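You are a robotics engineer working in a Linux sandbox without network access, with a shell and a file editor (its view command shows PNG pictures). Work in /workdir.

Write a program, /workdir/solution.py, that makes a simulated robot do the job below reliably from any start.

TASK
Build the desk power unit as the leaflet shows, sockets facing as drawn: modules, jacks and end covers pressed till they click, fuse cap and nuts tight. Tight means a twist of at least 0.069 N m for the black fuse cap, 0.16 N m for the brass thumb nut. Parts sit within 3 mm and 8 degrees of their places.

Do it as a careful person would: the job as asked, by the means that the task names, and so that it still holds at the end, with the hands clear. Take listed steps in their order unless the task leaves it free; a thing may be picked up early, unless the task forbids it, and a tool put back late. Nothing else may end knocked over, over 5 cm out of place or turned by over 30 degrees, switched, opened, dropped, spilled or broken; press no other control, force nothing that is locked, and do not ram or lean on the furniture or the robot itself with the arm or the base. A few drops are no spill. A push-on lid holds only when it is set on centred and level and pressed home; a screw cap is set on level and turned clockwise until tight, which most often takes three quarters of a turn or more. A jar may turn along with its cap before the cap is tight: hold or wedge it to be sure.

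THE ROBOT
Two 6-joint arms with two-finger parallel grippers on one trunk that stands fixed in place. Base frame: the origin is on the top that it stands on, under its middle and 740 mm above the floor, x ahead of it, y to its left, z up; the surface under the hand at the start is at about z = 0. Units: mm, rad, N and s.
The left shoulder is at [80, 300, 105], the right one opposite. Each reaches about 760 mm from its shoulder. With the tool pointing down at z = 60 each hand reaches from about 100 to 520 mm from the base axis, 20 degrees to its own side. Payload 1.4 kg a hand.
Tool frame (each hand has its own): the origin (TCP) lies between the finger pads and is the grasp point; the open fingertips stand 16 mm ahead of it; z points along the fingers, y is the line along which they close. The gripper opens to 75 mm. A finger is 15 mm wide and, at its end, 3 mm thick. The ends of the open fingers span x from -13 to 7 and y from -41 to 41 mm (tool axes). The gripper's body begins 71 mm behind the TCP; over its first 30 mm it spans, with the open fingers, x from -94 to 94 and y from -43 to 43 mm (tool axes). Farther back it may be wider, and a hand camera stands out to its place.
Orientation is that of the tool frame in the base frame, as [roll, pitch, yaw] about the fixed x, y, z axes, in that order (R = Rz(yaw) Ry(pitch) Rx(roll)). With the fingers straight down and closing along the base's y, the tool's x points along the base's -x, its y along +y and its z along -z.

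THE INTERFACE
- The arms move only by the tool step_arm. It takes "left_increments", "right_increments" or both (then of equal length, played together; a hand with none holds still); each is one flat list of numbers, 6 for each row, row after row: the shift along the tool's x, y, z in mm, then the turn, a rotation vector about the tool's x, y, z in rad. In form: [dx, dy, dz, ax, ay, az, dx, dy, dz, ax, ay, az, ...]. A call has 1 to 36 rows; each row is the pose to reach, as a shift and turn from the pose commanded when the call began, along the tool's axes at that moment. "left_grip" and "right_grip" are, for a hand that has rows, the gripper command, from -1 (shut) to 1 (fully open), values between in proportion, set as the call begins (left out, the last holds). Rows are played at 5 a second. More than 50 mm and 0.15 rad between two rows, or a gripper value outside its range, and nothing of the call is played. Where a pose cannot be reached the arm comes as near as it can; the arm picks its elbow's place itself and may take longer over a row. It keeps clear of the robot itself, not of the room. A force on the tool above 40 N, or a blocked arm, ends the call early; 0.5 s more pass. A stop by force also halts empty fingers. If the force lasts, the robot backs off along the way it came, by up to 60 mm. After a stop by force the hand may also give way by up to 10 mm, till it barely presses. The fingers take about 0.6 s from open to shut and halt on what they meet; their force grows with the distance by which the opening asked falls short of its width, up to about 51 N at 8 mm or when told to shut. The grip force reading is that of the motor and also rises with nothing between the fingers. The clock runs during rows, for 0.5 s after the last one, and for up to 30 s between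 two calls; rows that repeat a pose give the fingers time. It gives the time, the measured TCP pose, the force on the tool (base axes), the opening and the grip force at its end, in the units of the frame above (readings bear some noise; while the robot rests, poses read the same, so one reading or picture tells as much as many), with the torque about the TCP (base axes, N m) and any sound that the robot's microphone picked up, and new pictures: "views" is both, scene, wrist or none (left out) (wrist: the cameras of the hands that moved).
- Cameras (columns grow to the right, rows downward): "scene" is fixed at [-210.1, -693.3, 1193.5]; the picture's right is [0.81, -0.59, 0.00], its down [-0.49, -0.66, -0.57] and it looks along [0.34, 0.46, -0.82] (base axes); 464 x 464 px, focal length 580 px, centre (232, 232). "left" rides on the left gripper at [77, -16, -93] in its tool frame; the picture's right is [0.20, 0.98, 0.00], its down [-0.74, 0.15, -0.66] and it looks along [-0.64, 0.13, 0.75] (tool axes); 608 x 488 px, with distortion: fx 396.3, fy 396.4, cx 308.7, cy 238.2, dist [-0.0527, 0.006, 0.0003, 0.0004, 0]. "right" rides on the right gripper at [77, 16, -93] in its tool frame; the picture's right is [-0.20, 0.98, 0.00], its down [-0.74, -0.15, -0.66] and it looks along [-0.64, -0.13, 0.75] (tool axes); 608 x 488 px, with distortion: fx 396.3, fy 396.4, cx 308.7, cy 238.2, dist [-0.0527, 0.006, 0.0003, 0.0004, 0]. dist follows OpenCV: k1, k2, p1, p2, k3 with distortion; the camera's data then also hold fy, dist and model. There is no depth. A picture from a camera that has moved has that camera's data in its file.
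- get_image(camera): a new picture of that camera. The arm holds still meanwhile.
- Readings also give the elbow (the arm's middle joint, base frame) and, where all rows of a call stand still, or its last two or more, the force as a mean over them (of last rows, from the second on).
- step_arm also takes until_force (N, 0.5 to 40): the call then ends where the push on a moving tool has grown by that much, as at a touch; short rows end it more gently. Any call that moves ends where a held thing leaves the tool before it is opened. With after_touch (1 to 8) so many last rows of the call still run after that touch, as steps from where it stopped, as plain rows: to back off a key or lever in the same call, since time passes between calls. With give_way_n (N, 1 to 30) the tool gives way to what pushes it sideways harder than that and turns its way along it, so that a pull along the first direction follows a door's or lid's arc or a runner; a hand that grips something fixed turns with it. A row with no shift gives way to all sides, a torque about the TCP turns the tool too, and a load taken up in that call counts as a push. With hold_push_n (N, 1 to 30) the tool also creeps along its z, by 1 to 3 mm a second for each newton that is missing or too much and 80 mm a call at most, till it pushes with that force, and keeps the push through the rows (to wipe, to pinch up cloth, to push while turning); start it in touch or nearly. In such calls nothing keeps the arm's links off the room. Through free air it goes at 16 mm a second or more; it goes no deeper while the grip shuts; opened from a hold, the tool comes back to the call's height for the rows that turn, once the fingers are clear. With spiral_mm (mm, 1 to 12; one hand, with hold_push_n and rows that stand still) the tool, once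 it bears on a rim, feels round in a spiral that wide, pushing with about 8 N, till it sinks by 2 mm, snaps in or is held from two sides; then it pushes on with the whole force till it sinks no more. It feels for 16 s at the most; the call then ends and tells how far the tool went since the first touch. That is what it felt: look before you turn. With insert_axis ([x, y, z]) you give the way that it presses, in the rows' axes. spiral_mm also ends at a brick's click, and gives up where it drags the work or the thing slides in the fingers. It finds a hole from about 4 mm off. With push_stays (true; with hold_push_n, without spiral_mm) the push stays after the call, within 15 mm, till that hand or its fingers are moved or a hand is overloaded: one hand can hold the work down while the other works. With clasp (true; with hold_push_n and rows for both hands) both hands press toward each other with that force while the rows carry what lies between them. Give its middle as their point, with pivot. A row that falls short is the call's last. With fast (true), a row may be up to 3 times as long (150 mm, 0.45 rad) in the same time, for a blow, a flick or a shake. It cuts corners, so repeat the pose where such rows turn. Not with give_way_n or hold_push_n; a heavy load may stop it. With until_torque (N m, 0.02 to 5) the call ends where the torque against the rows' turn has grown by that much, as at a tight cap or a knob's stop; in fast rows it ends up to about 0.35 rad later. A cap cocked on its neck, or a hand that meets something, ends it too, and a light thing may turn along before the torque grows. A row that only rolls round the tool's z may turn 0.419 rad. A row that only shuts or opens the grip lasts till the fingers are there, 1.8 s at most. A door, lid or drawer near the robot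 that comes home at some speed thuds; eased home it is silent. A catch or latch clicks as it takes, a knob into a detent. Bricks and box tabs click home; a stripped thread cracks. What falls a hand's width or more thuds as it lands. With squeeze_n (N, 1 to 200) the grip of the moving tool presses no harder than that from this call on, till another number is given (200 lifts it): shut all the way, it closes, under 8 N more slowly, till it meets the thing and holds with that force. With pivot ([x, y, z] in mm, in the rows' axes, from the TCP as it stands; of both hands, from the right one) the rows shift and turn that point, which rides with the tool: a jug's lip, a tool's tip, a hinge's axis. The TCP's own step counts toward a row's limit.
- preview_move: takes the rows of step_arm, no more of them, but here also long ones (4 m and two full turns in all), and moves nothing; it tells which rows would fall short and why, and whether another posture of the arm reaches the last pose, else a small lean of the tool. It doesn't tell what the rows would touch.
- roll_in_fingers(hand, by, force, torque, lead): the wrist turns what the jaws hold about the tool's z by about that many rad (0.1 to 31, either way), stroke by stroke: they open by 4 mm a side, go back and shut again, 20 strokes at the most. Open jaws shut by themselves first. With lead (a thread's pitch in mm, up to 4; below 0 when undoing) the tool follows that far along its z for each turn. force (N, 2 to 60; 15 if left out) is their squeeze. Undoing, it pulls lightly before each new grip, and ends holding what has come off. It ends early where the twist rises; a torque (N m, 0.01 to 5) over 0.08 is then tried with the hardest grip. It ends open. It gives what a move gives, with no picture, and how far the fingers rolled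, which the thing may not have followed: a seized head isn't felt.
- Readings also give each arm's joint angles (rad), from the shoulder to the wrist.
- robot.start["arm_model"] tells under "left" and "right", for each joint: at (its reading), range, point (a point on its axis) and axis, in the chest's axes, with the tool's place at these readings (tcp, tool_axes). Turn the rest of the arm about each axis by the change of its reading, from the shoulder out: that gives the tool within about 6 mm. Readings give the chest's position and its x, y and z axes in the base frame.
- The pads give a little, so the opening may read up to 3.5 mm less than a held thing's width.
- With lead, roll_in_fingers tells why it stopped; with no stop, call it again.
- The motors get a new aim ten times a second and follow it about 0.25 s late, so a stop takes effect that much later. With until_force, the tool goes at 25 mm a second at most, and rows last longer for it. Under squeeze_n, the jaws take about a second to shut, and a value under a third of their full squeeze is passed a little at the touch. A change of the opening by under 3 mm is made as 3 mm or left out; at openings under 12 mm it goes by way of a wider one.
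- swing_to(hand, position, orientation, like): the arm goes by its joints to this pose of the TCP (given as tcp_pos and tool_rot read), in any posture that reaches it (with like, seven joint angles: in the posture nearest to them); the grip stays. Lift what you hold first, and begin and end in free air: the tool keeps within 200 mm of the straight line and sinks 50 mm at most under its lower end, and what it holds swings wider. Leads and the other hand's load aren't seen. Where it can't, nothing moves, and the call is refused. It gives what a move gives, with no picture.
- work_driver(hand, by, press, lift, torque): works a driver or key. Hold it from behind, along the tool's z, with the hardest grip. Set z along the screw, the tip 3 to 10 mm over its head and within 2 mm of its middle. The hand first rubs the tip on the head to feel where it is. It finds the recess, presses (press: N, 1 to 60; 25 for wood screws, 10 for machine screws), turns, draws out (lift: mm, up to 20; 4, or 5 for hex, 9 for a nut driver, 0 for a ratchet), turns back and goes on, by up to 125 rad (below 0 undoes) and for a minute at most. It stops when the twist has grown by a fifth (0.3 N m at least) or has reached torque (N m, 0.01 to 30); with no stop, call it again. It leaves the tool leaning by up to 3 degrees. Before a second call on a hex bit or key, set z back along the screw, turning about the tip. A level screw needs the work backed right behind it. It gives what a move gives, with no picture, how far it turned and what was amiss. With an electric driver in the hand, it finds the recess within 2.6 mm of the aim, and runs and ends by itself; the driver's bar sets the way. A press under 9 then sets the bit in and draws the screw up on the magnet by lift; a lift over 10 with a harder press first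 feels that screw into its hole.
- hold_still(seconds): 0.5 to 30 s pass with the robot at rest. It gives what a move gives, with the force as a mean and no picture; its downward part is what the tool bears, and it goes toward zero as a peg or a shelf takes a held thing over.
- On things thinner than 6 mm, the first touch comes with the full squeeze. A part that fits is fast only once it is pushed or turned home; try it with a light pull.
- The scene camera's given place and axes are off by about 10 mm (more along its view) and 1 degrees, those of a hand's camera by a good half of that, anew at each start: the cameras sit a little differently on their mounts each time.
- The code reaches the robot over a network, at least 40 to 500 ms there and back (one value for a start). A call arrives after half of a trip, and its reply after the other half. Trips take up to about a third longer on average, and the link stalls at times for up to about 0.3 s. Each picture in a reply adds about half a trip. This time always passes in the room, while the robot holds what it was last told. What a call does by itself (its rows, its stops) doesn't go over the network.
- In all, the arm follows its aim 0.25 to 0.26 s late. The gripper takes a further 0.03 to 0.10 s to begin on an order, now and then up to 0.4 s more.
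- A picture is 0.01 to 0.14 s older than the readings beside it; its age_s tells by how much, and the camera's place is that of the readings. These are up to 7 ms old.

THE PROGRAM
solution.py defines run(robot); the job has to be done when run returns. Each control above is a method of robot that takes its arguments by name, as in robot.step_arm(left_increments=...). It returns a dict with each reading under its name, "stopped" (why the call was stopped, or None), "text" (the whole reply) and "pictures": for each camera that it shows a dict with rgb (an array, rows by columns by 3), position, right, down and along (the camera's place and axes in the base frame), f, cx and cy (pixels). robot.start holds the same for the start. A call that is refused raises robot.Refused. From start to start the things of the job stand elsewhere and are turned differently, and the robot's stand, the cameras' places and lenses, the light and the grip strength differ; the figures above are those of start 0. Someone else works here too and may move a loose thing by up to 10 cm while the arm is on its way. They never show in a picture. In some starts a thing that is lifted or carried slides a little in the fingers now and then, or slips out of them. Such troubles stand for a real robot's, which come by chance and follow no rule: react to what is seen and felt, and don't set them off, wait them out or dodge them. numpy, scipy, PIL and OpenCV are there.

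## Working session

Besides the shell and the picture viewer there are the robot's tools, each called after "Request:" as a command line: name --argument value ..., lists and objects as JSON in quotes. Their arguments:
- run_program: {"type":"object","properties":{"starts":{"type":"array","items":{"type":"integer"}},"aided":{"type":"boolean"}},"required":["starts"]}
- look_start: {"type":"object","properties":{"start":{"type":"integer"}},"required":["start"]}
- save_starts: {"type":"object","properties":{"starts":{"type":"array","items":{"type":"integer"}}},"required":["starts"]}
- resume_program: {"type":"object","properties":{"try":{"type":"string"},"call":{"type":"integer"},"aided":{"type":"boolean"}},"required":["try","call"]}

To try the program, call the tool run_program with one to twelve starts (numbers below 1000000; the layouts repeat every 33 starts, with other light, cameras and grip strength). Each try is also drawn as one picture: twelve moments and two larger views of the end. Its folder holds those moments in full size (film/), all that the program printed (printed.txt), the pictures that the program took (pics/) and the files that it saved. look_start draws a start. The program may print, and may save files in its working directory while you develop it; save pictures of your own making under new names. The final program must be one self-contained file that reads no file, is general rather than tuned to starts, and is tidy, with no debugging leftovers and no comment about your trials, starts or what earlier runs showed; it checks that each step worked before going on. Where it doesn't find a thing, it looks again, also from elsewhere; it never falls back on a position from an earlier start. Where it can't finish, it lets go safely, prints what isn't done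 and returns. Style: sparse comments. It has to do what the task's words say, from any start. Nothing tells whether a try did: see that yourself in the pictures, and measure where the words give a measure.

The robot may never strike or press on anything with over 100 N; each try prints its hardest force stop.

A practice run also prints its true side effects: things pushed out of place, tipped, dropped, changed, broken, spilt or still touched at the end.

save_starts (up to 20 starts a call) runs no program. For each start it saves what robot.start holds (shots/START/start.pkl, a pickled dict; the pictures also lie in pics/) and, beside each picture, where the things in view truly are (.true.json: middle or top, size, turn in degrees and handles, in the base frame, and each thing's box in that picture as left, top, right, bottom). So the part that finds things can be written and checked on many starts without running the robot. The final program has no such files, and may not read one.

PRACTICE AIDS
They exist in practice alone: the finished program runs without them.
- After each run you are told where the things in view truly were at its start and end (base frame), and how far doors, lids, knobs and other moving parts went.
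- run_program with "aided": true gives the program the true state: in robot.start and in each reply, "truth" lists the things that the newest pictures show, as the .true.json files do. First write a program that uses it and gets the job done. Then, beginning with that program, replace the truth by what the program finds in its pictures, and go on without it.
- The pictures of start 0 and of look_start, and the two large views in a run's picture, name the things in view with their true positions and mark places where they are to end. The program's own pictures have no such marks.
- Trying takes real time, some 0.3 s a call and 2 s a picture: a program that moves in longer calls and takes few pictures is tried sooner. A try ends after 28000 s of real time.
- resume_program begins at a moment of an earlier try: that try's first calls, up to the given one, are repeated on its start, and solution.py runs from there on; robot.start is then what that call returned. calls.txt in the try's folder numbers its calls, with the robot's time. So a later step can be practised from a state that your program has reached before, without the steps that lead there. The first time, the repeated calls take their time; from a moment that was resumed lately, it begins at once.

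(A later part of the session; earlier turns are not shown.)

```bash
cd /workdir && cat src/75_hands.py src/90_run.py
```

```text
# ---------------------------------------------------------------- taking and putting down

IN_FINGERS, SLIPPED = np.array([0.8, 0.5, 0.8, 0.012, 0.012, 0.012]), np.array([4, 1, 4, 1, 8, 1])
SLIDES = [shift(x, 0, z) @ about((0, 0, 10), turn(y=angle)) for x, z, angle in (
    (0, 0, 0), (0, 0, 0), (0, 5, 0), (0, -5, 0), (5, 0, 0), (-5, 0, 0), (0, 0, 0.3), (0, 0, -0.3), (0, 0, 0.7), (0, 0, -0.7))]


class Handler(Mover):
    """Finds parts, takes them and puts them down till a hand holds them as they are needed."""

    def __init__(self, robot):
        super().__init__(robot)
        self.width, self.origin, self.used, self.block_tries, self.lost = 0., None, [], 3, False

    def glide(self, arm, *tools, stride=14., **options):
        """Goes straight through these true poses."""
        way = [arm.aim(between(a, b, share)) for a, b in itertools.pairwise((arm.tool, *tools)) for share in (0.5, 1)]
        rows = paced([arm.command] + way, stride)
        self.play(arm, rows + rows[-1:], **options)

    def settle(self, arm, tool, within):
        for _ in range(3):
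            if within < apart(arm.tool, tool, arm.held.shape.radius if arm.held else 30) < 7:
                arm.command = between(arm.command, arm.read, 0.5)
                self.glide(arm, tool)

    def rise(self, arm, height, **options):
        self.glide(arm, arm.raised(arm.tool, min(height, 12)), arm.raised(arm.tool, height), **options)

    def make_way(self, arm):
        for other in self.rig.arms:
            if other is not arm:
                self.park(other)

    def look(self, arm):
        view = self.picture(arm)
        if arm.held:
            self.see_load(arm, view)
        self.world.locate(view)
        return view

    def check_grip(self, arm, body):
        if not max(self.width - 6.5, 2) < arm.gap < self.width + 3.5:
            raise Failed(f'the {body.kind.name} is not in the fingers as it should be')

    def see_load(self, arm, view):
        """Finds how the held part sits in the fingers, and hides it from the rest of the fitting."""
        body, tool, tries = arm.held, arm.tool, []
        self.check_grip(arm, body)
        for slide in SLIDES:
            body.place(tool @ slide @ arm.hold)
            body.loosen(IN_FINGERS * (SLIPPED if tries else 1), tool[:3, :3])
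            traces = fit([(view, body)], self.world.bodies, (18, 9, 4) if tries else (8, 3))
            tries.append((support(traces) - 0.01 * apart(tool @ arm.hold, body.pose), inv(tool) @ body.pose))
            if tries[-1][0] > 0.78:
                break
        body.score, hold = max(tries, key=lambda pair: pair[0])
        if body.score < 0.35:
            raise Failed(f'the {body.kind.name} has shifted in the fingers')
        body.place(tool @ hold)
        if body.kind is COVER:
            orient_cover(view, body, [])
        arm.hold = inv(tool) @ body.pose
        view.hand.append((body.shape, inv(view.pose) @ body.pose))
        view.labels[view.cover([(body.shape, body.pose)], 5)] = HIDDEN

    def inspect(self, body, view):
        """Takes a close look at a lying part. Returns whether it is what and where it was believed to be."""
        def belief(score, guess):
            if guess is body:
                return score + (0.25 if body.kind is COVER else 0.04)
            return score - surplus(guess, world.bodies)

        world, before, centre = self.world, body.pose, body.centre
        world.loose.remove(body)
        scene, guesses = near(world.bodies, centre, 150), [body]
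        if body.kind in LOOSE:
            guesses += [Body(body.kind, about(centre, spin) @ before) for spin in spins(4)[1:]]
            guesses += [guess for blob in blobs(view, unexplained(view, scene))
                        if blob.alone > 0.7 and norm(blob.spot - centre) < 30 for guess in likely(blob, LOOSE)]
        score, best = max(compare(guesses, [view], scene, (12, 6, 3)), key=lambda pair: belief(*pair), default=(0, None))
        if best:
            best.merit, best.score = 1., score
            world.loose.append(best)
            if best.kind is COVER:
                orient_cover(view, best, scene)
        else:
            world.doubt(centre)
        return best is body and apart(before, body.pose) < 8

    def search(self, views, kind):
        """Takes one more picture in search of a part. Returns the housing or the frame, if that is sought and found."""
        world = self.world
        if len(views) > 22:
            raise Failed(f'the {kind.name} is nowhere to be seen')
        if len(views) % 10 == 0:
            world.seen = np.minimum(world.seen, 0)
        views.append(self.scout(world.interest(), self.rig.arms))
        world.locate(views[-1])
        world.note(views[-1])
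        if kind not in (HOUSING, FRAME):
            return world.revise(views, LOOSE + [FUSE] * (kind is FUSE))
        body = find_long(kind, views, world.bodies)
        if body and len(views) > 2:
            body.loosen(8 * ON_TOP)
            if support(fit([(view, body) for view in views], world.bodies, (12, 6, 3))) > 0.4:
                return Body(kind, body.pose)

    def find(self, kind):
        world, views = self.world, []
        if kind is FUSE and self.block_tries and not world.lying(FUSE):
            self.block_tries -= 1
            fuse = Body(FUSE, self.find(BLOCK).pose @ shift(z=5.2))
            world.loose.append(fuse)
        while not world.lying(kind):
            found = self.search(views, kind)
            world.loose += [found] if found else []
        return max(world.lying(kind), key=lambda body: (body.merit == 1, body.score))

    def take(self, arm, body, grasp, width):
        self.make_way(arm)
        self.width, self.origin = width, body.pose @ grasp
        self.used.append((arm, grasp))
        self.travel(arm, arm.raised(body.pose @ grasp, 42), width + 2 * SPARE, 'wrist')
        view = self.look(arm)
        unchanged = self.inspect(body, view)
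        self.world.revise([view], LOOSE)
        tool = body.pose @ grasp
        if not unchanged or body not in self.world.loose or self.world.room(arm, arm.solve(tool[None])[0], width, [body]) < -2:
            self.used.pop()
            return False
        self.glide(arm, arm.raised(tool, 22), tool, stride=10, until_force=20)
        self.settle(arm, tool, 1.2)
        if apart(arm.tool, tool) > 3.5:
            raise Failed(f'the {arm.side} hand does not get down to the {body.kind.name}')
        self.wait(arm, 5, 0, squeeze_n=15 if body.kind is FUSE else 30)
        self.check_grip(arm, body)
        self.world.loose.remove(body)
        self.block_tries *= body.kind is not FUSE
        hold = inv(arm.tool) @ body.pose
        line = hold[:3, :3] @ (grasp[:3, 1] if body.kind.round else grasp[:3, 1].round())
        hold = about((0, 0, 10), turn(*np.cross(line, (0, 1, 0)))) @ hold
        arm.held, arm.hold = body, shift(y=-apply(hold, grasp[:3, 3])[1]) @ hold
        self.rise(arm, 45, views='wrist')
        self.see_load(arm, self.picture(arm))
        return True

    def let_go(self, arm):
        body, arm.held = arm.held, None
        body.place(arm.tool @ arm.hold)
        self.play(arm, [arm.read] * 2, self.width + 2 * SPARE)
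        return body

    def put(self, arm, tipped, place):
        """Sets the held part down, unless it has slid in the fingers or the place has been taken."""
        planned = tipped @ inv(arm.hold)
        self.travel(arm, arm.raised(planned, 40), views='wrist')
        self.world.revise([self.look(arm)], LOOSE)
        tool = tipped @ inv(arm.hold)
        if apart(planned, tool) > 6 or self.world.room(arm, arm.solve(tool[None])[0], self.width) < -1:
            return
        self.glide(arm, arm.raised(tool, 12), shift(z=0.3) @ tool, stride=8)
        body = self.let_go(arm)
        body.place(shift(*(body.centre - apply(place, body.shape.centre))[:2]) @ place)
        self.world.loose.append(body)
        self.rise(arm, 45)

    def fetch(self, kind, goals, lean):
        """Returns the arm that holds the part ready for one of the goals, and the number of that goal."""
        for _ in range(12):
            arm = next((arm for arm in self.rig.arms if arm.held), None)
            route = Route(self.world, self.rig.arms, arm.held if arm else self.find(kind), goals, lean)
            if not arm:
                arm, grasp, width = route.first_grasp(self.used)
                if not self.take(arm, route.body, grasp, width):
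                    continue
            goal, stop = route.next_place(arm, self.width)
            if not stop:
                return arm, goal
            self.put(arm, *stop)
        raise Failed(f'the {kind.name} could not be taken as it is needed')

    def unload(self, arm):
        """Takes what the hand holds back to where it lay, and sets it down by feel."""
        self.travel(arm, arm.raised(self.origin, 35))
        self.rig.step({arm: paced([arm.command, arm.aim(self.origin)], 4)}, until_force=12)
        self.world.doubt(self.let_go(arm).centre)
        self.rise(arm, 45)

    def recover(self, keep):
        """Lifts the hands clear after a mishap. With `keep`, a part that is still seen in the fingers stays there."""
        for arm in self.rig.arms:
            if arm.held and arm.gap < 2:
                self.world.doubt(arm.tool[:3, 3])
                arm.held = None
            low = self.lowest(arm, arm.joints[None])[0]
            if low < CRUISE - 5:
                self.play(arm, [arm.read] * 2, None if arm.held else arm.gap + 8)
                self.rise(arm, CRUISE - low)
                arm.command = arm.read
            if arm.held and keep:
                with contextlib.suppress(Failed):
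                    self.see_load(arm, self.picture(arm))
                    continue
            if arm.held:
                self.unload(arm)

    def persist(self, action, *arguments, tries=9):
        for attempt in range(tries):
            try:
                if attempt:
                    self.recover(keep=attempt % 3 > 0)
                return action(*arguments)
            except Failed as trouble:
                if attempt == tries - 1:
                    raise
                print('trying again:', trouble)


def run(robot):
    builder, to_do = Builder(robot), list(STEPS)
    try:
        builder.survey()
        while to_do:
            builder.install(to_do[0])
            to_do.pop(0)
    except Failed as trouble:
        print('giving up:', trouble)
    finally:
        builder.withdraw()
        print('not done: ' + ', '.join(step.kind.name for step in to_do) if to_do else 'the unit is built')
```

```bash
cd /workdir && cat src/40_arm.py src/65_moves.py
```

```text
# ---------------------------------------------------------------- arms

JOINT_AXES = (2, 1, 1, 1, 0, 2)
MASSES = ((1, (0, 0, 132), 1.2), (2, (0, 0, 126), 1.), (3, (0, 0, 0), .45), (4, (0, 0, 0), .45), (5, (0, 0, -76), .7))
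OFFSET_SPREAD = np.array([0.6, 0.8, 0.8, 3, 2.5, 3.5]) * DEG
SAG_SPREAD = np.array([0.08, 0.15, 0.5, 0.8]) * DEG
SLACK = np.array([0.7, 0.7, 0.7, 0.004, 0.004, 0.004])
OPEN, TIP, SPARE, FOOT = 75., 15., 6., (40, 101, 53)


def hand_spheres():
    """Spheres that cover the right hand: centre, radius and the side to which they move as the fingers open."""
    rows = []
    for s, z in itertools.product(BOTH, (TIP, 10, 4, -4, -13, -24, -36, -49, -62)):
        back, thick = np.interp(z, (-49, TIP), (-94, -11)), np.interp(z, (-46, -13, 16), (21, 6.5, 3))
        rows += [(x, s * y, z, 0.03 * (TIP - z), s)
                 for x in np.linspace(back, 7, int((22 - back) / 11)) for y in (0, thick + SPARE)]
    rows += [(x, y, -84, 18, 0) for x in range(-80, 1, 20) for y in (-24, 0, 24)]
    rows += [(-88, y, -56, 8, 0) for y in range(-45, 46, 15)] + [(-44, 0, z, 43, 0) for z in (-125, -165)]
    camera = [(25, 8, -115, 15), (55, 12, -115, 13), (73, 16, -107, 18), (89, 19, -113, 14), (88, 20, -81, 8), (71, 22, -61, 5)]
    return np.array(rows + [(*row, 0) for row in camera])


SPHERES = hand_spheres()


def joint_twists(frames):
    return np.array([adjoint(inv(frames[6]) @ F)[:, 3 + a] for F, a in zip(frames, JOINT_AXES)]).T


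def camera_pose(picture):
    axes = np.array([picture['right'], picture['down'], picture['along']], float).T
    return pose(Rotation.from_matrix(axes).as_matrix(), picture['position'])


def paced(poses, stride=42.):
    """Rows along a closely sampled way, easing in and out."""
    poses = np.asarray(poses)
    turns = Rotation.from_matrix(poses[:, :3, :3])
    cost = np.maximum(norm(np.diff(poses[:, :3, 3], axis=0)) / stride, (turns[:-1].inv() * turns[1:]).magnitude() / 0.14)
    clock = np.r_[0, np.cumsum(cost + 1e-9)]
    n = int(clock[-1] + 2.3)
    speed = np.minimum(np.minimum(0.5 * np.arange(1, n + 1), 0.35 * np.arange(n, 0, -1)), 1)
    speed = np.r_[speed[:n // 2], [1] * int(speed.sum() < clock[-1]), speed[n // 2:]]
    where = np.interp(np.cumsum(speed) / speed.sum() * clock[-1], clock, np.arange(len(poses)))
    index = np.minimum(where.astype(int), len(poses) - 2)
    return [between(poses[i], poses[i + 1], w - i) for i, w in zip(index, where)]


class Rig:
    """The robot's arms, its newest reply and the number of clicks that it has heard."""

    def __init__(self, robot):
        self.robot, self.reply, self.clicks = robot, robot.start, 0
        self.arms = [Arm(self, side) for side in BASES]

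    def step(self, rows, gap=None, **options):
        """Plays each arm's rows, which are poses as the motors read them. Returns why it stopped early, if it did."""
        for arm, poses in rows.items():
            options[arm.side + '_increments'] = np.concatenate([to_twist(inv(arm.command) @ M) for M in poses]).tolist()
            if gap is not None:
                options[arm.side + '_grip'] = float(np.clip(2 * gap / OPEN - 1, -1, 1))
        try:
            self.reply = self.robot.step_arm(**options)
        except self.robot.Refused as refusal:
            raise Failed(f'a move was refused: {refusal}') from None
        self.clicks += bool(re.search('heard:.*(snap|click)', self.reply['text']))
        for arm, poses in rows.items():
            arm.command = arm.read if re.search('commanded pose (is )?now|out of reach', self.reply['text']) else poses[-1]
            if 'out of reach' in self.reply['text'] and apart(arm.read, poses[-1], 100) > 8:
                return f'the {arm.side} hand fell short'
        return self.reply['stopped']


class Arm:
    """One arm, and what is known of how its hand differs from the readings."""

    def __init__(self, rig, side):
        self.rig, self.side = rig, side
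        self.command = self.read
        self.mount = inv(self.read) @ camera_pose(rig.reply['pictures'][side])
        self.errors, self.slack = Unknown(21), np.zeros(6)
        self.rest = pose(DOWN, BASES[side] + (200, 0, 15))
        self.held = self.hold = self.tone = self.blind = None
        self.bumps, mirror = [], -np.sign(BASES[side][1])
        self.hand = SPHERES * (1, mirror, 1, 1, mirror)
        ahead = links(side, inverse(side, pose(DOWN, BASES[side] + (340, 0, 25)))[0])
        self.base_play = np.c_[-DOWN @ joint_twists(ahead)[:3] * OFFSET_SPREAD, 2.5 * np.eye(3)]

    def reading(self, name):
        return np.array(self.rig.reply[f'{self.side}_{name}'], float)

    @property
    def read(self):
        return pose(Rotation.from_euler('xyz', self.reading('tool_rot')).as_matrix(), self.reading('tcp_pos'))

    @property
    def joints(self):
        return inverse(self.side, self.read)[0]

    @property
    def gap(self):
        return float(self.reading('finger_gap'))

    @property
    def tool(self):
        return self.truly(self.read)

    def play(self, read):
        """How the hand moves with each error: joint offsets, the foot's shift and lean, sag, and the tool's seat."""
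        frames = links(self.side, inverse(self.side, read)[0])
        J, foot = joint_twists(frames), adjoint(inv(read) @ shift(*BASES[self.side]))
        load = [sum(0.00981 * mass * np.cross(UP, apply(frames[k], at) - frames[j][:3, 3]) @ frames[j][:3, JOINT_AXES[j]]
                    for k, at, mass in MASSES if k >= j) for j in range(1, 5)]
        play = np.c_[J * OFFSET_SPREAD, np.zeros((6, 3)), foot[:, 3:5] * 0.4 * DEG, J[:, 1:5] * load * SAG_SPREAD,
                     np.diag([1.5, 1.5, 2, 0.009, 0.009, 0.009])]
        play[:, :9] += foot[:, :3] @ self.base_play
        return play

    def tools(self, q):
        """Quickly, for many joint readings: about where the tool truly is."""
        true = forward(self.side, q + self.errors.value[:6] * OFFSET_SPREAD)
        return shift(*self.base_play @ self.errors.value[:9]) @ true

    def solve(self, tools):
        """Quickly, for many true poses: the joint readings and their room to the limits."""
        q, margin = inverse(self.side, shift(*-self.base_play @ self.errors.value[:9]) @ tools)
        q = q - self.errors.value[:6] * OFFSET_SPREAD
        return q, np.minimum(margin + 0.02, np.minimum(q - LIMITS[0], LIMITS[1] - q).min(-1))

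    def truly(self, read):
        rest = self.play(read)[:, 9:] @ self.errors.value[9:] + self.slack
        return self.tools(inverse(self.side, read)[0]) @ from_twist(rest)

    def aim(self, tool):
        """The reading at which the tool truly has this pose."""
        read = forward(self.side, self.solve(tool)[0])
        for _ in range(2):
            read = read @ inv(self.truly(read)) @ tool
        return read

    def raised(self, tool, height):
        """The pose that much higher, away from the shoulder, and leaning outward as far as the arm's reach demands."""
        out = (tool[:3, 3] - BASES[self.side]) * (1, 1, 0)
        spot = tool[:3, 3] + UP * max(height, 0) + unit(out) * max(min(height - 20, 170 - norm(out)), 0)
        leans = Rotation.from_rotvec(np.outer(np.arange(0, 50, 2) * DEG, np.cross(unit(out), UP))).as_matrix()
        tools = np.array([pose(lean @ tool[:3, :3], spot) for lean in leans])
        return tools[np.argmax(np.minimum(self.solve(tools)[1], 0.02))]

    def hand_at(self, tools, width):
        centres = self.hand[:, :3] @ tools[:, :3, :3].transpose(0, 2, 1) + tools[:, None, :3, 3]
        return centres + self.hand[:, 4:] * (tools[:, :3, 1] * np.reshape(width, (-1, 1)) / 2)[:, None]

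    def leeway(self, q, width):
        """How much nearer to its own foot and shoulder the robot would let the hand come."""
        points = self.hand_at(forward(self.side, q), width) - BASES[self.side]
        foot = np.abs(points + BASES[self.side] * UP) - FOOT
        shoulder = norm(points - SHOULDER * np.c_[np.cos(q[:, 0]), np.sin(q[:, 0]), np.zeros(len(q))][:, None]) - 48
        return (np.minimum(outside(foot), shoulder) - self.hand[:, 3]).min(1)

    def spheres(self, q, width):
        """Centres and radii of spheres over the hand and the links, for many joint readings."""
        out = np.c_[np.cos(q[:, 0]), np.sin(q[:, 0]), np.zeros(len(q))][:, None]
        upper, fore, wrist, motor = (out * np.sin(a)[:, None, None] + UP * np.cos(a)[:, None, None]
                                     for a in np.cumsum([q[:, 1], q[:, 2] - BEND, q[:, 3] + BEND, 0 * q[:, 0] - np.pi / 2], 0))
        arm = (BASES[self.side] + SHOULDER * out + UPPER_ARM * upper * np.c_[[0.5, 0.75, 1, 1, 1, 1, 1, 1]]
               + FOREARM * fore * np.c_[[0, 0, 0, 0.25, 0.5, 0.75, 1, 1]])
        arm[:, -1:] += WRIST * wrist + 67 * motor
        return np.concatenate([self.hand_at(self.tools(q), width), arm], 1), np.r_[SPHERES[:, 3], [48] * 7, 44]

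    def anchor(self, view, slack, learn=False):
        """Sets a view where the readings say, free to give by `slack` and, to learn, with the arm's errors."""
        carry = adjoint(inv(self.mount))
        view.place(self.truly(view.read) @ self.mount)
        if learn:
            play = carry @ self.play(view.read)
            view.place(view.pose @ inv(from_twist(play @ self.errors.value)))
            view.free(play, self.errors)
        view.free(carry * slack)

    def view(self):
        """The newest picture of this hand's camera."""
        tool = self.tool
        view = View(self.rig.reply['pictures'][self.side], tool @ self.mount)
        view.arm, view.read = self, self.read
        things = [(FINGERS[s].shape, tool @ shift(y=s * self.gap / 2)) for s in BOTH] + [(PALM, tool)]
        things += [pair for arm in self.rig.arms for pair in zip(LINKS, links(arm.side, arm.joints))]
        things += [(HAND, arm.read) for arm in self.rig.arms if arm is not self] + [(STAND.shape, np.eye(4))]
        view.hand = [(shape, inv(view.pose) @ at) for shape, at in things]
        return view


# ---------------------------------------------------------------- moving and looking

CRUISE = 85.


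class Mover:
    """Takes the hands about without touching anything, and keeps the world up to date from their pictures."""

    def __init__(self, robot):
        self.rig, self.world, self.dice = Rig(robot), World(), np.random.default_rng(0)

    def play(self, arm, rows, gap=None, views=None, **options):
        for first in range(0, len(rows), 36):
            if views and first + 36 >= len(rows):
                options['views'] = views
            stopped = self.rig.step({arm: rows[first:first + 36]}, gap, **options)
            if stopped:
                raise Failed(stopped)

    def wait(self, arm, rows=1, gap=None, **options):
        self.play(arm, [arm.command] * rows, gap, **options)

    def lowest(self, arm, q):
        points, radii = arm.spheres(q, arm.gap)
        low = (points[..., 2] - radii).min(1)
        if arm.held:
            loads = arm.tools(q) @ arm.hold
            low = np.minimum(low, (loads[:, 2, :3] @ arm.held.shape.points.T).min(1) + loads[:, 2, 3])
        return low

    def way(self, arm, goal):
        """Joint readings from here to the goal: up, across and down."""
        ends = np.array([arm.joints, goal])
        up, down = (arm.solve(arm.raised(tool, CRUISE - low))[0] for tool, low in zip(arm.tools(ends), self.lowest(arm, ends)))
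        need = min(self.world.room(arm, np.array([up, down]), arm.gap).min() - 0.5, ROOMY)
        ways, costs = [], []
        for spread in np.linspace(0, 1, 150):
            shares = np.sort(self.dice.uniform(-0.3, 1.3, (2, 6)).clip(0, 1), 0) if spread else np.c_[[1 / 3, 2 / 3]]
            vias = up + (down - up) * shares + spread * self.dice.normal((0, -0.2, 0, 0, 0, 0), 0.35)
            way = np.vstack([np.linspace(a, b, 10) for a, b in itertools.pairwise([up, *vias.clip(*LIMITS * 0.98), down])])
            room = min(self.world.room(arm, way, arm.gap).min(), self.lowest(arm, way).min() - 55)
            if room >= min(need, 2):
                ways.append(way)
                costs.append(np.abs(np.diff(way, axis=0)).max(1).sum() + max(need - room, 0) / 2)
            if room >= need and (not spread or len(ways) > 5):
                break
        if not ways:
            raise Failed(f'the {arm.side} arm has no free way')
        return np.r_[np.linspace(ends[0], up, 4), ways[np.argmin(costs)], np.linspace(down, goal, 4)]

    def travel(self, arm, tool, gap=None, views=None):
        """Takes the hand to a pose. If it meets something, it backs off and keeps away from there in future."""
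        arm.slack = np.zeros(6)
        way = self.way(arm, inverse(arm.side, arm.aim(tool))[0])
        rows = paced([arm.command, *forward(arm.side, way[1:])])
        try:
            self.play(arm, rows + rows[-1:], gap, views)
            if apart(arm.read, arm.command, 100) > 16:
                raise Failed(f'the {arm.side} hand fell short')
        except Failed as trouble:
            if 'held thing' not in str(trouble):
                arm.bumps.append(arm.joints)
                back = way[np.argmin(norm(way - arm.joints))::-1][:5]
                self.rig.step({arm: paced([arm.command, *forward(arm.side, back)])})
            raise
        finally:
            arm.command = between(arm.command, arm.read, np.interp(apart(arm.read, arm.command, 100), (1, 4), (0.2, 1)))

    def park(self, arm):
        if norm((arm.tool - arm.rest)[:3, 3]) > 30:
            self.travel(arm, arm.rest)

    def picture(self, arm):
        if arm.side not in self.rig.reply['pictures']:
            self.wait(arm, views='wrist')
        view = arm.view()
        if arm.tone is not None:
            label(view, arm.tone)
        return view

    def outlooks(self, arm, spots, weights):
        """Free poses from which the hand sees these spots well, the best first, each after its worth."""
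        q = self.dice.uniform((-1.6, -0.8, 0.9, 0.5, -1.1, -1.95), (1.6, 0.9, 2.4, 1.48, 1.1, 1.95), (5000, 6))
        eyes = arm.tools(q) @ arm.mount
        good = np.flatnonzero((eyes[:, 2, 2] < -0.72) & (np.abs(eyes[:, 2, 3] - 300) < 90))
        good = good[self.lowest(arm, q[good]) > CRUISE]
        good = good[self.world.room(arm, q[good], 0) > 10][:300]
        worth = []
        for eye in eyes[good]:
            arm.blind.place(eye)
            worth.append(weights @ (sharpness(spots - eye[:3, 3]) * arm.blind.label_at(arm.blind.project(spots))))
        worth = worth / (1 + 0.08 * np.abs(q[good] - arm.joints).max(1))
        return [(worth[i], arm, arm.tools(q[good[i]])) for i in np.argsort(-worth)[:4]]

    def scout(self, weights, arms, least=0.):
        """Takes the picture that shows most of the weighted spots, if it is worth that much."""
        wanted = weights > 0.02 * weights.max()
        choices = [choice for arm in arms for choice in self.outlooks(arm, SPOTS[wanted], weights[wanted])]
        for worth, arm, tool in sorted(choices, key=lambda choice: -choice[0]):
            if worth < least:
                return None
            try:
                self.travel(arm, tool, 0, 'wrist')
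                return self.picture(arm)
            except Failed as trouble:
                print('looking from elsewhere:', trouble)
        raise Failed('no place to look from')

    def get_bearings(self):
        """Looks round from above the near part of the top, and learns the cameras' seats and the arms' errors."""
        rig, world, views = self.rig, self.world, []
        shots = {arm: [(rig.reply['pictures'][arm.side], arm.gap)] for arm in rig.arms}
        for gap in OPEN / 2, 0:
            rig.step({arm: [arm.read] * 4 for arm in rig.arms}, gap, views='wrist')
            for arm in rig.arms:
                shots[arm].append((rig.reply['pictures'][arm.side], arm.gap))
        for arm in rig.arms:
            arm.blind = View(shots[arm][0][0], arm.mount)
            fingers = [(shape, np.eye(4)) for shape in (FINGERS[-1].shape, FINGERS[1].shape, PALM)]
            arm.blind.labels = np.pad(~arm.blind.cover(fingers, 14)[14:-14, 14:-14], 14)
            self.park(arm)
        for arm in rig.arms:
            own, before = [], world.seen.copy()
            for _ in range(6):
                weights = 0.35 ** (world.seen - 0.7 * before) * np.interp(at_cells(world.inside, SPOTS), (-250, 0), (0.1, 1))
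                own.append(self.scout(weights * (SPOTS[:, 0] > 60), [arm]))
                own[-1].labels = np.uint8(arm.blind.labels)
                world.note(own[-1])
                shots[arm] = (shots[arm] + [(rig.reply['pictures'][arm.side], arm.gap)])[:5]
            self.park(arm)
            seat_camera(arm, shots[arm], own)
            arm.tone = top_tone(own)
            for view in own:
                label(view, arm.tone)
                arm.anchor(view, SLACK, learn=True)
            views += own
        match_blobs(views)
        for view in views:
            view.place(view.pose)
        world.built = [b for b in [find_long(HOUSING, views, [])] if b]
        frame = [b for b in [find_long(FRAME, views, world.built)] if b]
        for most, reaches in (1, (12, 6, 3)), (3, (6, 3)):
            world.chart(views)
            world.loose = frame + discover(views, views, world.built + frame, LOOSE, world.on_top, most)
            calibrate(views, world.bodies, reaches)
            world.votes[:] = 0
        world.chart(views)
        world.seen[:] = 0
        for view in views:
            world.note(view)
        return views

    def survey(self):
        world, views = self.world, self.get_bearings()
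        for _ in range(16):
            view = self.scout(world.interest(), self.rig.arms, 0 if any(world.short_of(k) for k in LOOSE) else 25)
            if not view:
                break
            views.append(view)
            world.locate(views[-1])
            world.chart(views[-1:])
            world.revise(views, LOOSE)
            world.note(views[-1])
        calibrate(views, world.bodies, (6, 3))
        world.votes[:] = 0
        world.chart(views)
        for view, body in itertools.product(views, world.lying(COVER)):
            orient_cover(view, body, world.bodies)
        return views
```

```bash
cd /workdir && cat src/60_world.py src/25_parts.py src/x9.py src/x8.py src/x7.py mk tmp/t.sh
```

```text
# ---------------------------------------------------------------- the top and what is on it

ROOMY, SILL, LEAFLET_SLANT = 12., 45., 0.52
LOOK_SLACK, UNIT_SLACK = np.array([2, 2, 2, 0.01, 0.01, 0.01]), np.array([1., 1, 0, 0, 0, 0.005])
SPOTS = grid(np.arange(-60, 720, 20), np.arange(-760, 761, 20), [0]).reshape(-1, 3)
SPOTS = SPOTS[np.min([norm((SPOTS - base)[:, :2]) for base in BASES.values()], 0) < 650]


def at_cells(image, points):
    row, column = np.moveaxis(np.clip(cells(points) + 0.5, 0, np.array(CELLS) - 1).astype(int), -1, 0)
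    return image[row, column]


def sharpness(offsets):
    """How well a camera sees spots of the top that lie this way from it."""
    distance = norm(offsets)
    return np.clip((560 - distance) / 240, 0, 1) * np.clip((-offsets[..., 2] / distance - 0.45) / 0.3, 0, 1)


class World:
    """The free part of the top, the things lying on it and those that are built in."""

    def __init__(self):
        self.loose, self.built, self.stand = [], [], Body(STAND, np.eye(4))
        self.votes, self.seen = np.zeros(CELLS, np.float32), np.zeros(len(SPOTS))
        self.unit_fit = 1.
        self.chart([])

    @property
    def bodies(self):
        return self.built + self.loose

    def lying(self, kind):
        return [b for b in self.loose if b.kind is kind]

    def short_of(self, kind):
        return kind.count - sum(b.kind is kind for b in self.bodies)

    def chart(self, views):
        """Adds views to the map. Whatever lies beyond the top's edge or hides it counts as a wall."""
        for view in views:
            labels = overhead(view, unexplained(view, self.bodies, 4), 0)
            self.votes += (labels == BARE) + 0.4 * (labels == SHADE) - 0.5 * (labels > SHADE)
        top = cv2.morphologyEx(np.uint8(self.votes > 0.3), cv2.MORPH_OPEN, disc(3))
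        for points in [apply(body.pose, body.shape.points) for body in self.bodies] + STAND.shape.solids:
            fill(top, cells(points), 1)
        parts = cv2.connectedComponents(cv2.morphologyEx(top, cv2.MORPH_CLOSE, disc(18)))[1]
        whole = np.uint8(ndimage.binary_fill_holes(parts == np.argmax(np.bincount(parts.ravel(), minlength=2)[1:]) + 1))
        self.top, self.holes = cv2.erode(whole, disc(4)), cv2.morphologyEx(whole & ~top, cv2.MORPH_OPEN, disc(3))
        fill(whole, cells(square(345, 385, 0, x=85)), 1)
        row = int((130 - CORNER[0]) / CELL)
        whole[:row] |= whole[row]
        self.far = CORNER[0] + CELL * np.flatnonzero(whole.sum(1) > 20)[-1]
        self.inside = CELL * np.subtract(*(cv2.distanceTransform(m, cv2.DIST_L2, 5) for m in (whole, 1 - whole)))

    def on_top(self, spot):
        return spot[0] > -60 and at_cells(self.top, spot)

    def note(self, view):
        self.seen += sharpness(SPOTS - view.eye) * (view.label_at(view.project(SPOTS), cv2.erode(view.labels, disc(12))) > 0)

    def doubt(self, spot):
        """Marks the surroundings of a spot as the first place to search."""
        self.seen = np.minimum(self.seen, np.interp(norm((SPOTS - spot)[:, :2]), (0, 150, 151), (-2.5, -1.5, 99)))

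    def interest(self):
        """How much each spot is worth a look: little seen, next to things, unexplained or holding a doubtful thing."""
        weights = 0.2 ** self.seen * np.interp(at_cells(self.inside, SPOTS), (-120, 0), (0, 0.3))
        doubts = at_cells(cv2.dilate(self.holes, disc(15)), SPOTS) * any(self.short_of(k) > 0 for k in LOOSE)
        for body in self.loose:
            distance = norm(SPOTS - body.centre)
            weights += 0.03 ** self.seen * (distance < 130)
            doubts[distance < 45] = body.kind in LOOSE and (body.merit < 1 / 520 or self.short_of(body.kind) < 0)
        return (weights + 5 * doubts * 0.6 ** self.seen) * (self.distance(SPOTS, [self.stand], 25) >= 25)

    def distance(self, points, bodies, limit):
        """How far each point is from the boxes round these bodies' solids."""
        distance = np.full(len(points), float(limit))
        for body in bodies:
            corners = apply(body.pose, body.shape.points)
            close = np.flatnonzero(np.abs(points[:, 1] - corners[:, 1].mean()) < body.shape.radius + limit)
            close = close[((points[close] > corners.min(0) - limit) & (points[close] < corners.max(0) + limit)).all(1)]
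            local = apply(inv(body.pose), points[close])
            for solid in body.shape.solids if len(close) else ():
                beyond = np.maximum(solid.min(0) - local, local - solid.max(0))
                distance[close] = np.minimum(distance[close], outside(beyond))
        return distance

    def room(self, arm, q, width, ignore=(), parked=False):
        """For many joint readings, the arm's distance from all else. Behind it, a window frame may jut from the wall."""
        points, radii = arm.spheres(q, width)
        if arm.held and arm.held not in ignore:
            tools, shape = arm.tools(q) @ arm.hold, arm.held.shape
            load = grid(*[np.linspace(a, b, int((b - a) / 25) + 2) for a, b in zip(shape.low, shape.high)]).reshape(-1, 3)
            points = np.concatenate([points, load @ tools[:, :3, :3].transpose(0, 2, 1) + tools[:, None, :3, 3]], 1)
            radii = np.r_[radii, np.zeros(len(load))]
        x, y, z = np.moveaxis(points, -1, 0)
        behind = np.clip(np.min([(50 - x) / 50, (np.abs(y) - 300) / 30, (z - 170) / 50], 0), 0, 1)
        inside = at_cells(self.inside, points - np.clip(z, 0, 260)[..., None] * (LEAFLET_SLANT, 0, 0)) - SILL * behind
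        room = 0.6 * (np.min([inside, self.far - x, x + 55 + np.maximum(z - 220, 0) * 3], 0) - radii)
        for bodies, chosen in (([b for b in self.bodies if b not in ignore], z - radii < 70 + ROOMY),
                               ([self.stand], (x < 160) & (radii < 45))):
            distance = self.distance(points[chosen], bodies, 44 + ROOMY) - np.broadcast_to(radii, room.shape)[chosen]
            room[chosen] = np.minimum(room[chosen], distance)
        other = next(a for a in arm.rig.arms if a is not arm)
        theirs, sizes = other.spheres((other.solve(other.rest)[0] if parked else other.joints)[None], other.gap)
        own, their = ((r > 12) | (np.arange(len(r)) % 9 == 0) for r in (radii, sizes))
        gaps = cdist(points[:, own].reshape(-1, 3), theirs[0, their]) - sizes[their]
        bumps = [0.5 + norm((q - bump) * (30, 30, 25, 15, 15, 8)) for bump in arm.bumps]
        gaps = gaps.min(1).reshape(len(q), -1) - radii[own]
        return np.min([room.min(1), 0.3 * (gaps.min(1) - 40), (arm.leeway(q, width) + 6) / 4, *bumps], 0)

    def move_unit(self, at):
        carry = from_twist(to_twist(at @ inv(self.built[0].home)))
        for body in self.built:
            body.place(carry @ body.home)

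    def locate(self, view, reaches=(12, 6, 3)):
        """Corrects a view, and with it the hand's pose, by the known things in it."""
        bodies, drift = in_sight(view, self.bodies, 330), Unknown(6)
        view.arm.anchor(view, LOOK_SLACK)
        for body in self.built:
            body.free(adjoint(inv(body.pose) @ self.built[0].pose) * UNIT_SLACK, drift)
        for body in bodies:
            if body in self.loose:
                body.loosen(ON_TOP)
        traces = fit([(view, body) for body in bodies], self.bodies, reaches)
        view.arm.slack = view.arm.slack + LOOK_SLACK * view.terms[0][0].value
        if self.built:
            self.move_unit(self.built[0].pose)
        for node in bodies + [view]:
            node.place(node.pose)
        self.unit_fit = support([t for t in traces if t.body in self.built])

    def revise(self, views, kinds):
        """Forgets what the last of these views shows to be gone or shows much better, and takes in what is new."""
        view, sharper = views[-1], []
        whole = [blob for blob in blobs(view, view.labels) if blob.alone > 0.85] if views[1:] else []
        for body in in_sight(view, [b for b in self.loose if b.kind is not FUSE], 450):
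            gain, area = agreement(view, body, self.bodies)
            needed = body.merit * (0.7 if self.short_of(body.kind) < 0 else 1.4)
            if area > 150 and gain < 0.25 * area and view.label_at(view.project(body.centre)) != HIDDEN:
                self.loose.remove(body)
            elif body.kind is not FRAME and any(
                    blob.merit > needed and np.mean(view.cast(blob.pixels, [body])[3] == 0) > 0.15 for blob in whole):
                self.loose.remove(body)
                sharper.append(body)
        self.loose += discover([view], views, self.bodies, kinds, self.on_top)
        self.loose += [b for b in sharper if not any(overlap(b, other) or overlap(other, b) for other in self.loose)]
        for body in self.lying(COVER):
            orient_cover(view, body, self.bodies)


# ---------------------------------------------------------------- parts

def spins(n):
    return np.array([turn(z=2 * np.pi * k / n) for k in range(n)])


class Kind:
    """A sort of thing, drawn upright about the middle of its foot: x along the housing, y away from the robot.

    `grip` is the height above which the pads may hold it, `axes` are the lines along which they may close and
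    `turns` tells how often it looks the same in one turn about z.
    """

    def __init__(self, name, solids, marks=(), count=1, grip=0., axes=(), turns=2):
        self.name, self.shape, self.count = name, Shape(solids, marks), count
        self.grip, self.axes, self.round = grip, axes, turns == ROUND
        self.twins = spins(turns)
        sides = [(1, 0, 0), (0, 1, 0), (-1, 0, 0), (0, -1, 0)][:max(4 // turns, 1)]
        self.rests = [shift(*-self.shape.centre * (1, 1, 0))] + [self.rest(down) for down in sides + [(0, 0, 1)] if axes]

    def rest(self, down):
        """The pose, centred over the origin, in which it lies on the face that looks this way."""
        centre, faces = self.shape.centre, ConvexHull(self.shape.points).equations
        normal = faces[np.argmin(faces[:, :3] @ down / (faces @ np.r_[centre, 1])), :3] * (np.abs(down) + UP > 0)
        R = Rotation.align_vectors([-UP], [unit(normal)])[0].as_matrix()
        return pose(R, np.r_[-(R @ centre)[:2], -(self.shape.points @ R[2]).min()])


def module(name, colour, half, solids=(), marks=(), foot=None, axes=(0, 1, 2), **more):
    solids = [box(foot or colour, half - 1.33, 20.3, 0, 22.2, chamfer=1.8), box(colour, half, 22.5, 22.2, TOP), *solids]
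    return Kind(name, solids, marks, grip=22., axes=axes, **more)


ROUND, TOP, BOTH = 24, 39.85, (-1, 1)
WALLS = -180 + 22.5 * np.array([0, 1, 2, 4, 6, 8, 10, 11, 15, 16])
FLOOR, RIM, PLATE, STUD_X, STUD_TOP, TONGUE_X, TONGUE_TOP = 6., 27.7, 2.9, 197.8, 53.2, 221.3, 24.1
PORTS = dict(zip(('blue', 'green', 'orange', 'purple'), 21.1 * (np.arange(4) - 1.5)))
PINS = [('hole', circle(3.7, TOP, 0, 11.2))] + [('hole', circle(2.65, TOP, s * 9.55, -7.95)) for s in BOTH]

SWITCH = module('switch module', 'black', 10.65, [box('red', 5.9, 13, TOP, 43.2)], axes=(0, 1))
HOLDER = module('fuse module', 'yellow', 10.65, [turned('black', [(6.9, TOP), (6.9, 46)])], [('hole', circle(3.6, 46))],
                axes=(0, 1))
WHITE = module('white socket', 'white', 21.9, marks=PINS, foot='grey', count=3, turns=1)
RED = module('red socket', 'red', 21.9, marks=PINS, turns=1)
CHARGER = module('charger module', 'grey', 10.65, marks=[('hole', square(6.5, 2.7, TOP, 0, s * 9.1)) for s in BOTH])
DATA = module('data module', 'black', 44.6, axes=(1, 2), turns=1,
              marks=[mark for colour, x in PORTS.items()
                     for mark in (('hole', square(7.75, 8.8, TOP, x)), (colour, square(7.6, 4.6, TOP, x, 15.6)))])
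NUMBER = module('number module', 'blue', 10.65)
JACKS = [Kind(colour + ' jack', [box(colour, 7.3, 8.35, 0, 31.1, chamfer=1.65)], [('hole', square(6.1, 4.5, 31.1))],
              axes=(0, 1, 2)) for colour in PORTS]
FUSE = Kind('fuse', [turned('metal', [(3.1, 0), (3.1, 5.5)]), turned('white', [(2.95, 5.5), (2.95, 26.2)]),
                     turned('metal', [(3.1, 26.2), (3.1, 31.7)])], axes=(1,), turns=ROUND)
CAP = Kind('fuse cap', [turned('black', [(10.2, 0), (10.2, 18.1), (8.8, 19.5)])], axes=(1,), turns=ROUND)
NUT = Kind('thumb nut', [turned('brass', [(7, 0), (7, 3.8)]), turned('brass', [(12.2, 3.8), (12.2, 13.9)])],
           [('hole', circle(3.25, 13.9))], count=2, grip=4., axes=(1,), turns=ROUND)
COVER = Kind('end cover', [box('black', 8.7, 28.9, 0, 38.9)], [('hole', square(4, 17.7, 0)[::-1])], count=2,
             axes=(0, 1, 2))
FRAME = Kind('fascia frame', [solid for s in BOTH for solid in (box('slate', 16.2, 29, 0, 16.7, s * 196.8),
                                                               box('slate', 180.6, 2.8, 0, 16.7, 0, s * 26.2))],
             [('hole', circle(3.7, 16.7, s * STUD_X)) for s in BOTH], axes=(1,))
BLOCK = Kind('wooden block', [box('wood', 20, 20, 0, 15.4)], turns=4)
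HOUSING = Kind('housing', [box('metal', 230.2, 28.9, 0, PLATE), box('metal', 178.5, 21, PLATE, FLOOR)]
               + [box('metal', 1.5, 21, FLOOR, RIM, x) for x in WALLS[1:-1]]
               + [solid for s in BOTH for solid in (
                   box('metal', 213, 3.95, PLATE, RIM, 0, s * 24.95), box('metal', 17.25, 21, PLATE, RIM, s * 195.75),
                   turned('metal', [(2.8, RIM), (2.8, STUD_TOP - 1.5), (1.6, STUD_TOP)], s * STUD_X),
                   ('metal', [square(3.6 - c, 17.3 - c, z, s * TONGUE_X)
                              for c, z in ((0, PLATE), (0, TONGUE_TOP - 2.3), (1.6, TONGUE_TOP))]))])
MODULES = [SWITCH, HOLDER, WHITE, WHITE, WHITE, RED, CHARGER, DATA, NUMBER]
LOOSE = list(dict.fromkeys(MODULES)) + JACKS + [CAP, NUT, COVER, BLOCK]


def finger(s):
    rings = []
    for z, outer in (-62, 22), (-46, 19.8), (-13, 6.5), (13.6, 2.05):
        front, back, inner = np.array([6.5, -4.3, -1.05]) + np.array([1.1, -67.8, 3.9]) * (16 - z) / 78
        rings.append(square((front - back) / 2, (outer - inner) / 2, z, (front + back) / 2, s * (outer + inner) / 2))
    rings[3][[0, 3], 2] -= 1.65
    return Kind('finger', [('finger', rings[:3]), ('finger', rings[2:])])


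FINGERS = {s: finger(s) for s in BOTH}
PALM = Shape([box('finger', 52, 70, -100, -60, x=-42)])
HAND = Shape([box('finger', 100, 62, -200, 16)])
LINKS = [Shape([box('finger', 52, 55, -105, 45, x=5)]), Shape([box('finger', 42, 52, -40, UPPER_ARM + 40)]),
         Shape([box('finger', 60, 45, -40, FOREARM + 35, x=-20)]), Shape([box('finger', 70, 45, -WRIST - 35, 35)])]
STAND = Kind('stand', [turned('finger', [(47, 0), (47, 90)]), box('finger', 30, 30, 90, 200),
                       box('finger', 120, 55, 150, 700, x=-120)]
             + [box('finger', *size, x, y) for x, y, _ in BASES.values() for size in ((37, 101, 0, 4), (30, 34, 4, 135))])




def run(robot):
  with Log():
    b = resume(robot); step = STEPS[14]; rng = np.random.default_rng(0)
    arm, goal = b.fetch(step.kind, b.seat(step, step.inside) @ step.kind.twins[::2], step.lean)
    twin = inv(b.seat(step, step.catch)) @ b.arc(arm, step, step.catch, inv(arm.hold), arm.held)[8] @ arm.hold
    def tool(h, tap, yaw=0): return b.seat(step, h) @ shift(*tap) @ turn(z=yaw) @ twin @ inv(arm.hold)
    b.travel(arm, arm.raised(tool(step.entry, (0, 0)), 16), views='wrist'); b.sight(arm, step)
    for trial in range(30):
        mode = 'ABCDE'[trial % 5]; a = trial // 5 * 1.05; tap = np.array([.3, .4]) + 1.0 * np.array([np.cos(a), np.sin(a)])
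        b.glide(arm, tool(step.entry + 7, tap)); b.settle(arm, tool(step.entry + 7, tap), 1.2)
        b.glide(arm, tool(step.entry + 2, tap), tool(step.entry - 1.5, tap), stride=3, views='wrist')
        h0 = b.sight(arm, step); p0 = (inv(b.seat(step)) @ arm.tool @ arm.hold)[:3, 3]; t = b.rig.reply['time_s']
        k = np.arange(1, 35); r = np.interp(k, (0, 26, 34), (0.5, 2.5, 0)); off = np.c_[np.cos(k * 1.05), np.sin(k * 1.05)] * r[:, None]
        yaw = -0.13 * np.abs((k + 8.5) % 17 - 8.5)
        if h0 > 5.5:
            if mode in 'ABC':
                rows = [arm.aim(tool(step.entry - (2.5 if mode == 'B' else 1.3), tap + o * (1.4 if mode == 'C' else 1), y * (mode != 'C'))) for o, y in zip(off, yaw)]
                b.play(arm, rows + rows[-1:], views='wrist')
            else:
                axis = -arm.tool[2, :3]
                b.rig.step({arm: [arm.command] * 6}, hold_push_n=4, spiral_mm=3 if mode == 'D' else 6, insert_axis=axis.tolist(), views='wrist')
                arm.command = arm.read @ shift(*3 * axis)
            b.sight(arm, step)
        print('RESULT', mode, p0.round(1), (inv(b.seat(step)) @ arm.tool @ arm.hold)[:3, 3].round(1), round(b.rig.reply['time_s'] - t), tw(b.world.built[0].pose)[[0, 1, 5]].round(1), arm.reading('wrist_force'))
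        b.glide(arm, arm.tool @ arm.hold @ turn(z=0.3) @ inv(arm.hold))
        b.glide(arm, shift(z=8) @ arm.tool)


def run(robot):
    with Log():
        go(resume(robot), int(open('/workdir/tmp/last.txt').read()))


def run(robot):
    with Log():
        b = Builder(Tap(robot))
        print('views', len(b.survey())); summary(b); checkpoint(b, 'survey')
        go(b)
#!/bin/bash
cd /workdir; if [ -z "$1" ]; then cat src/[0-9]*.py > solution.py; else cat src/[0-9]*.py src/dev.py src/$1.py > solution.py; fi; python -m py_compile solution.py; rm -rf __pycache__
#!/bin/bash
# short account of runs
for d in /workdir/runs/$1; do echo "=== $(basename $d)"; grep -E "^short|trying|GIVING|^END|Error|REFUSED|REVISE|elsewhere|leant|heard: [^s]|^#### " $d/trace.txt | cut -c1-${2:-150} | awk '/^#### /{h=$0;next}{if(h){print h;h=""};print}' | uniq -c | sed 's/^ *1 //'; done
```

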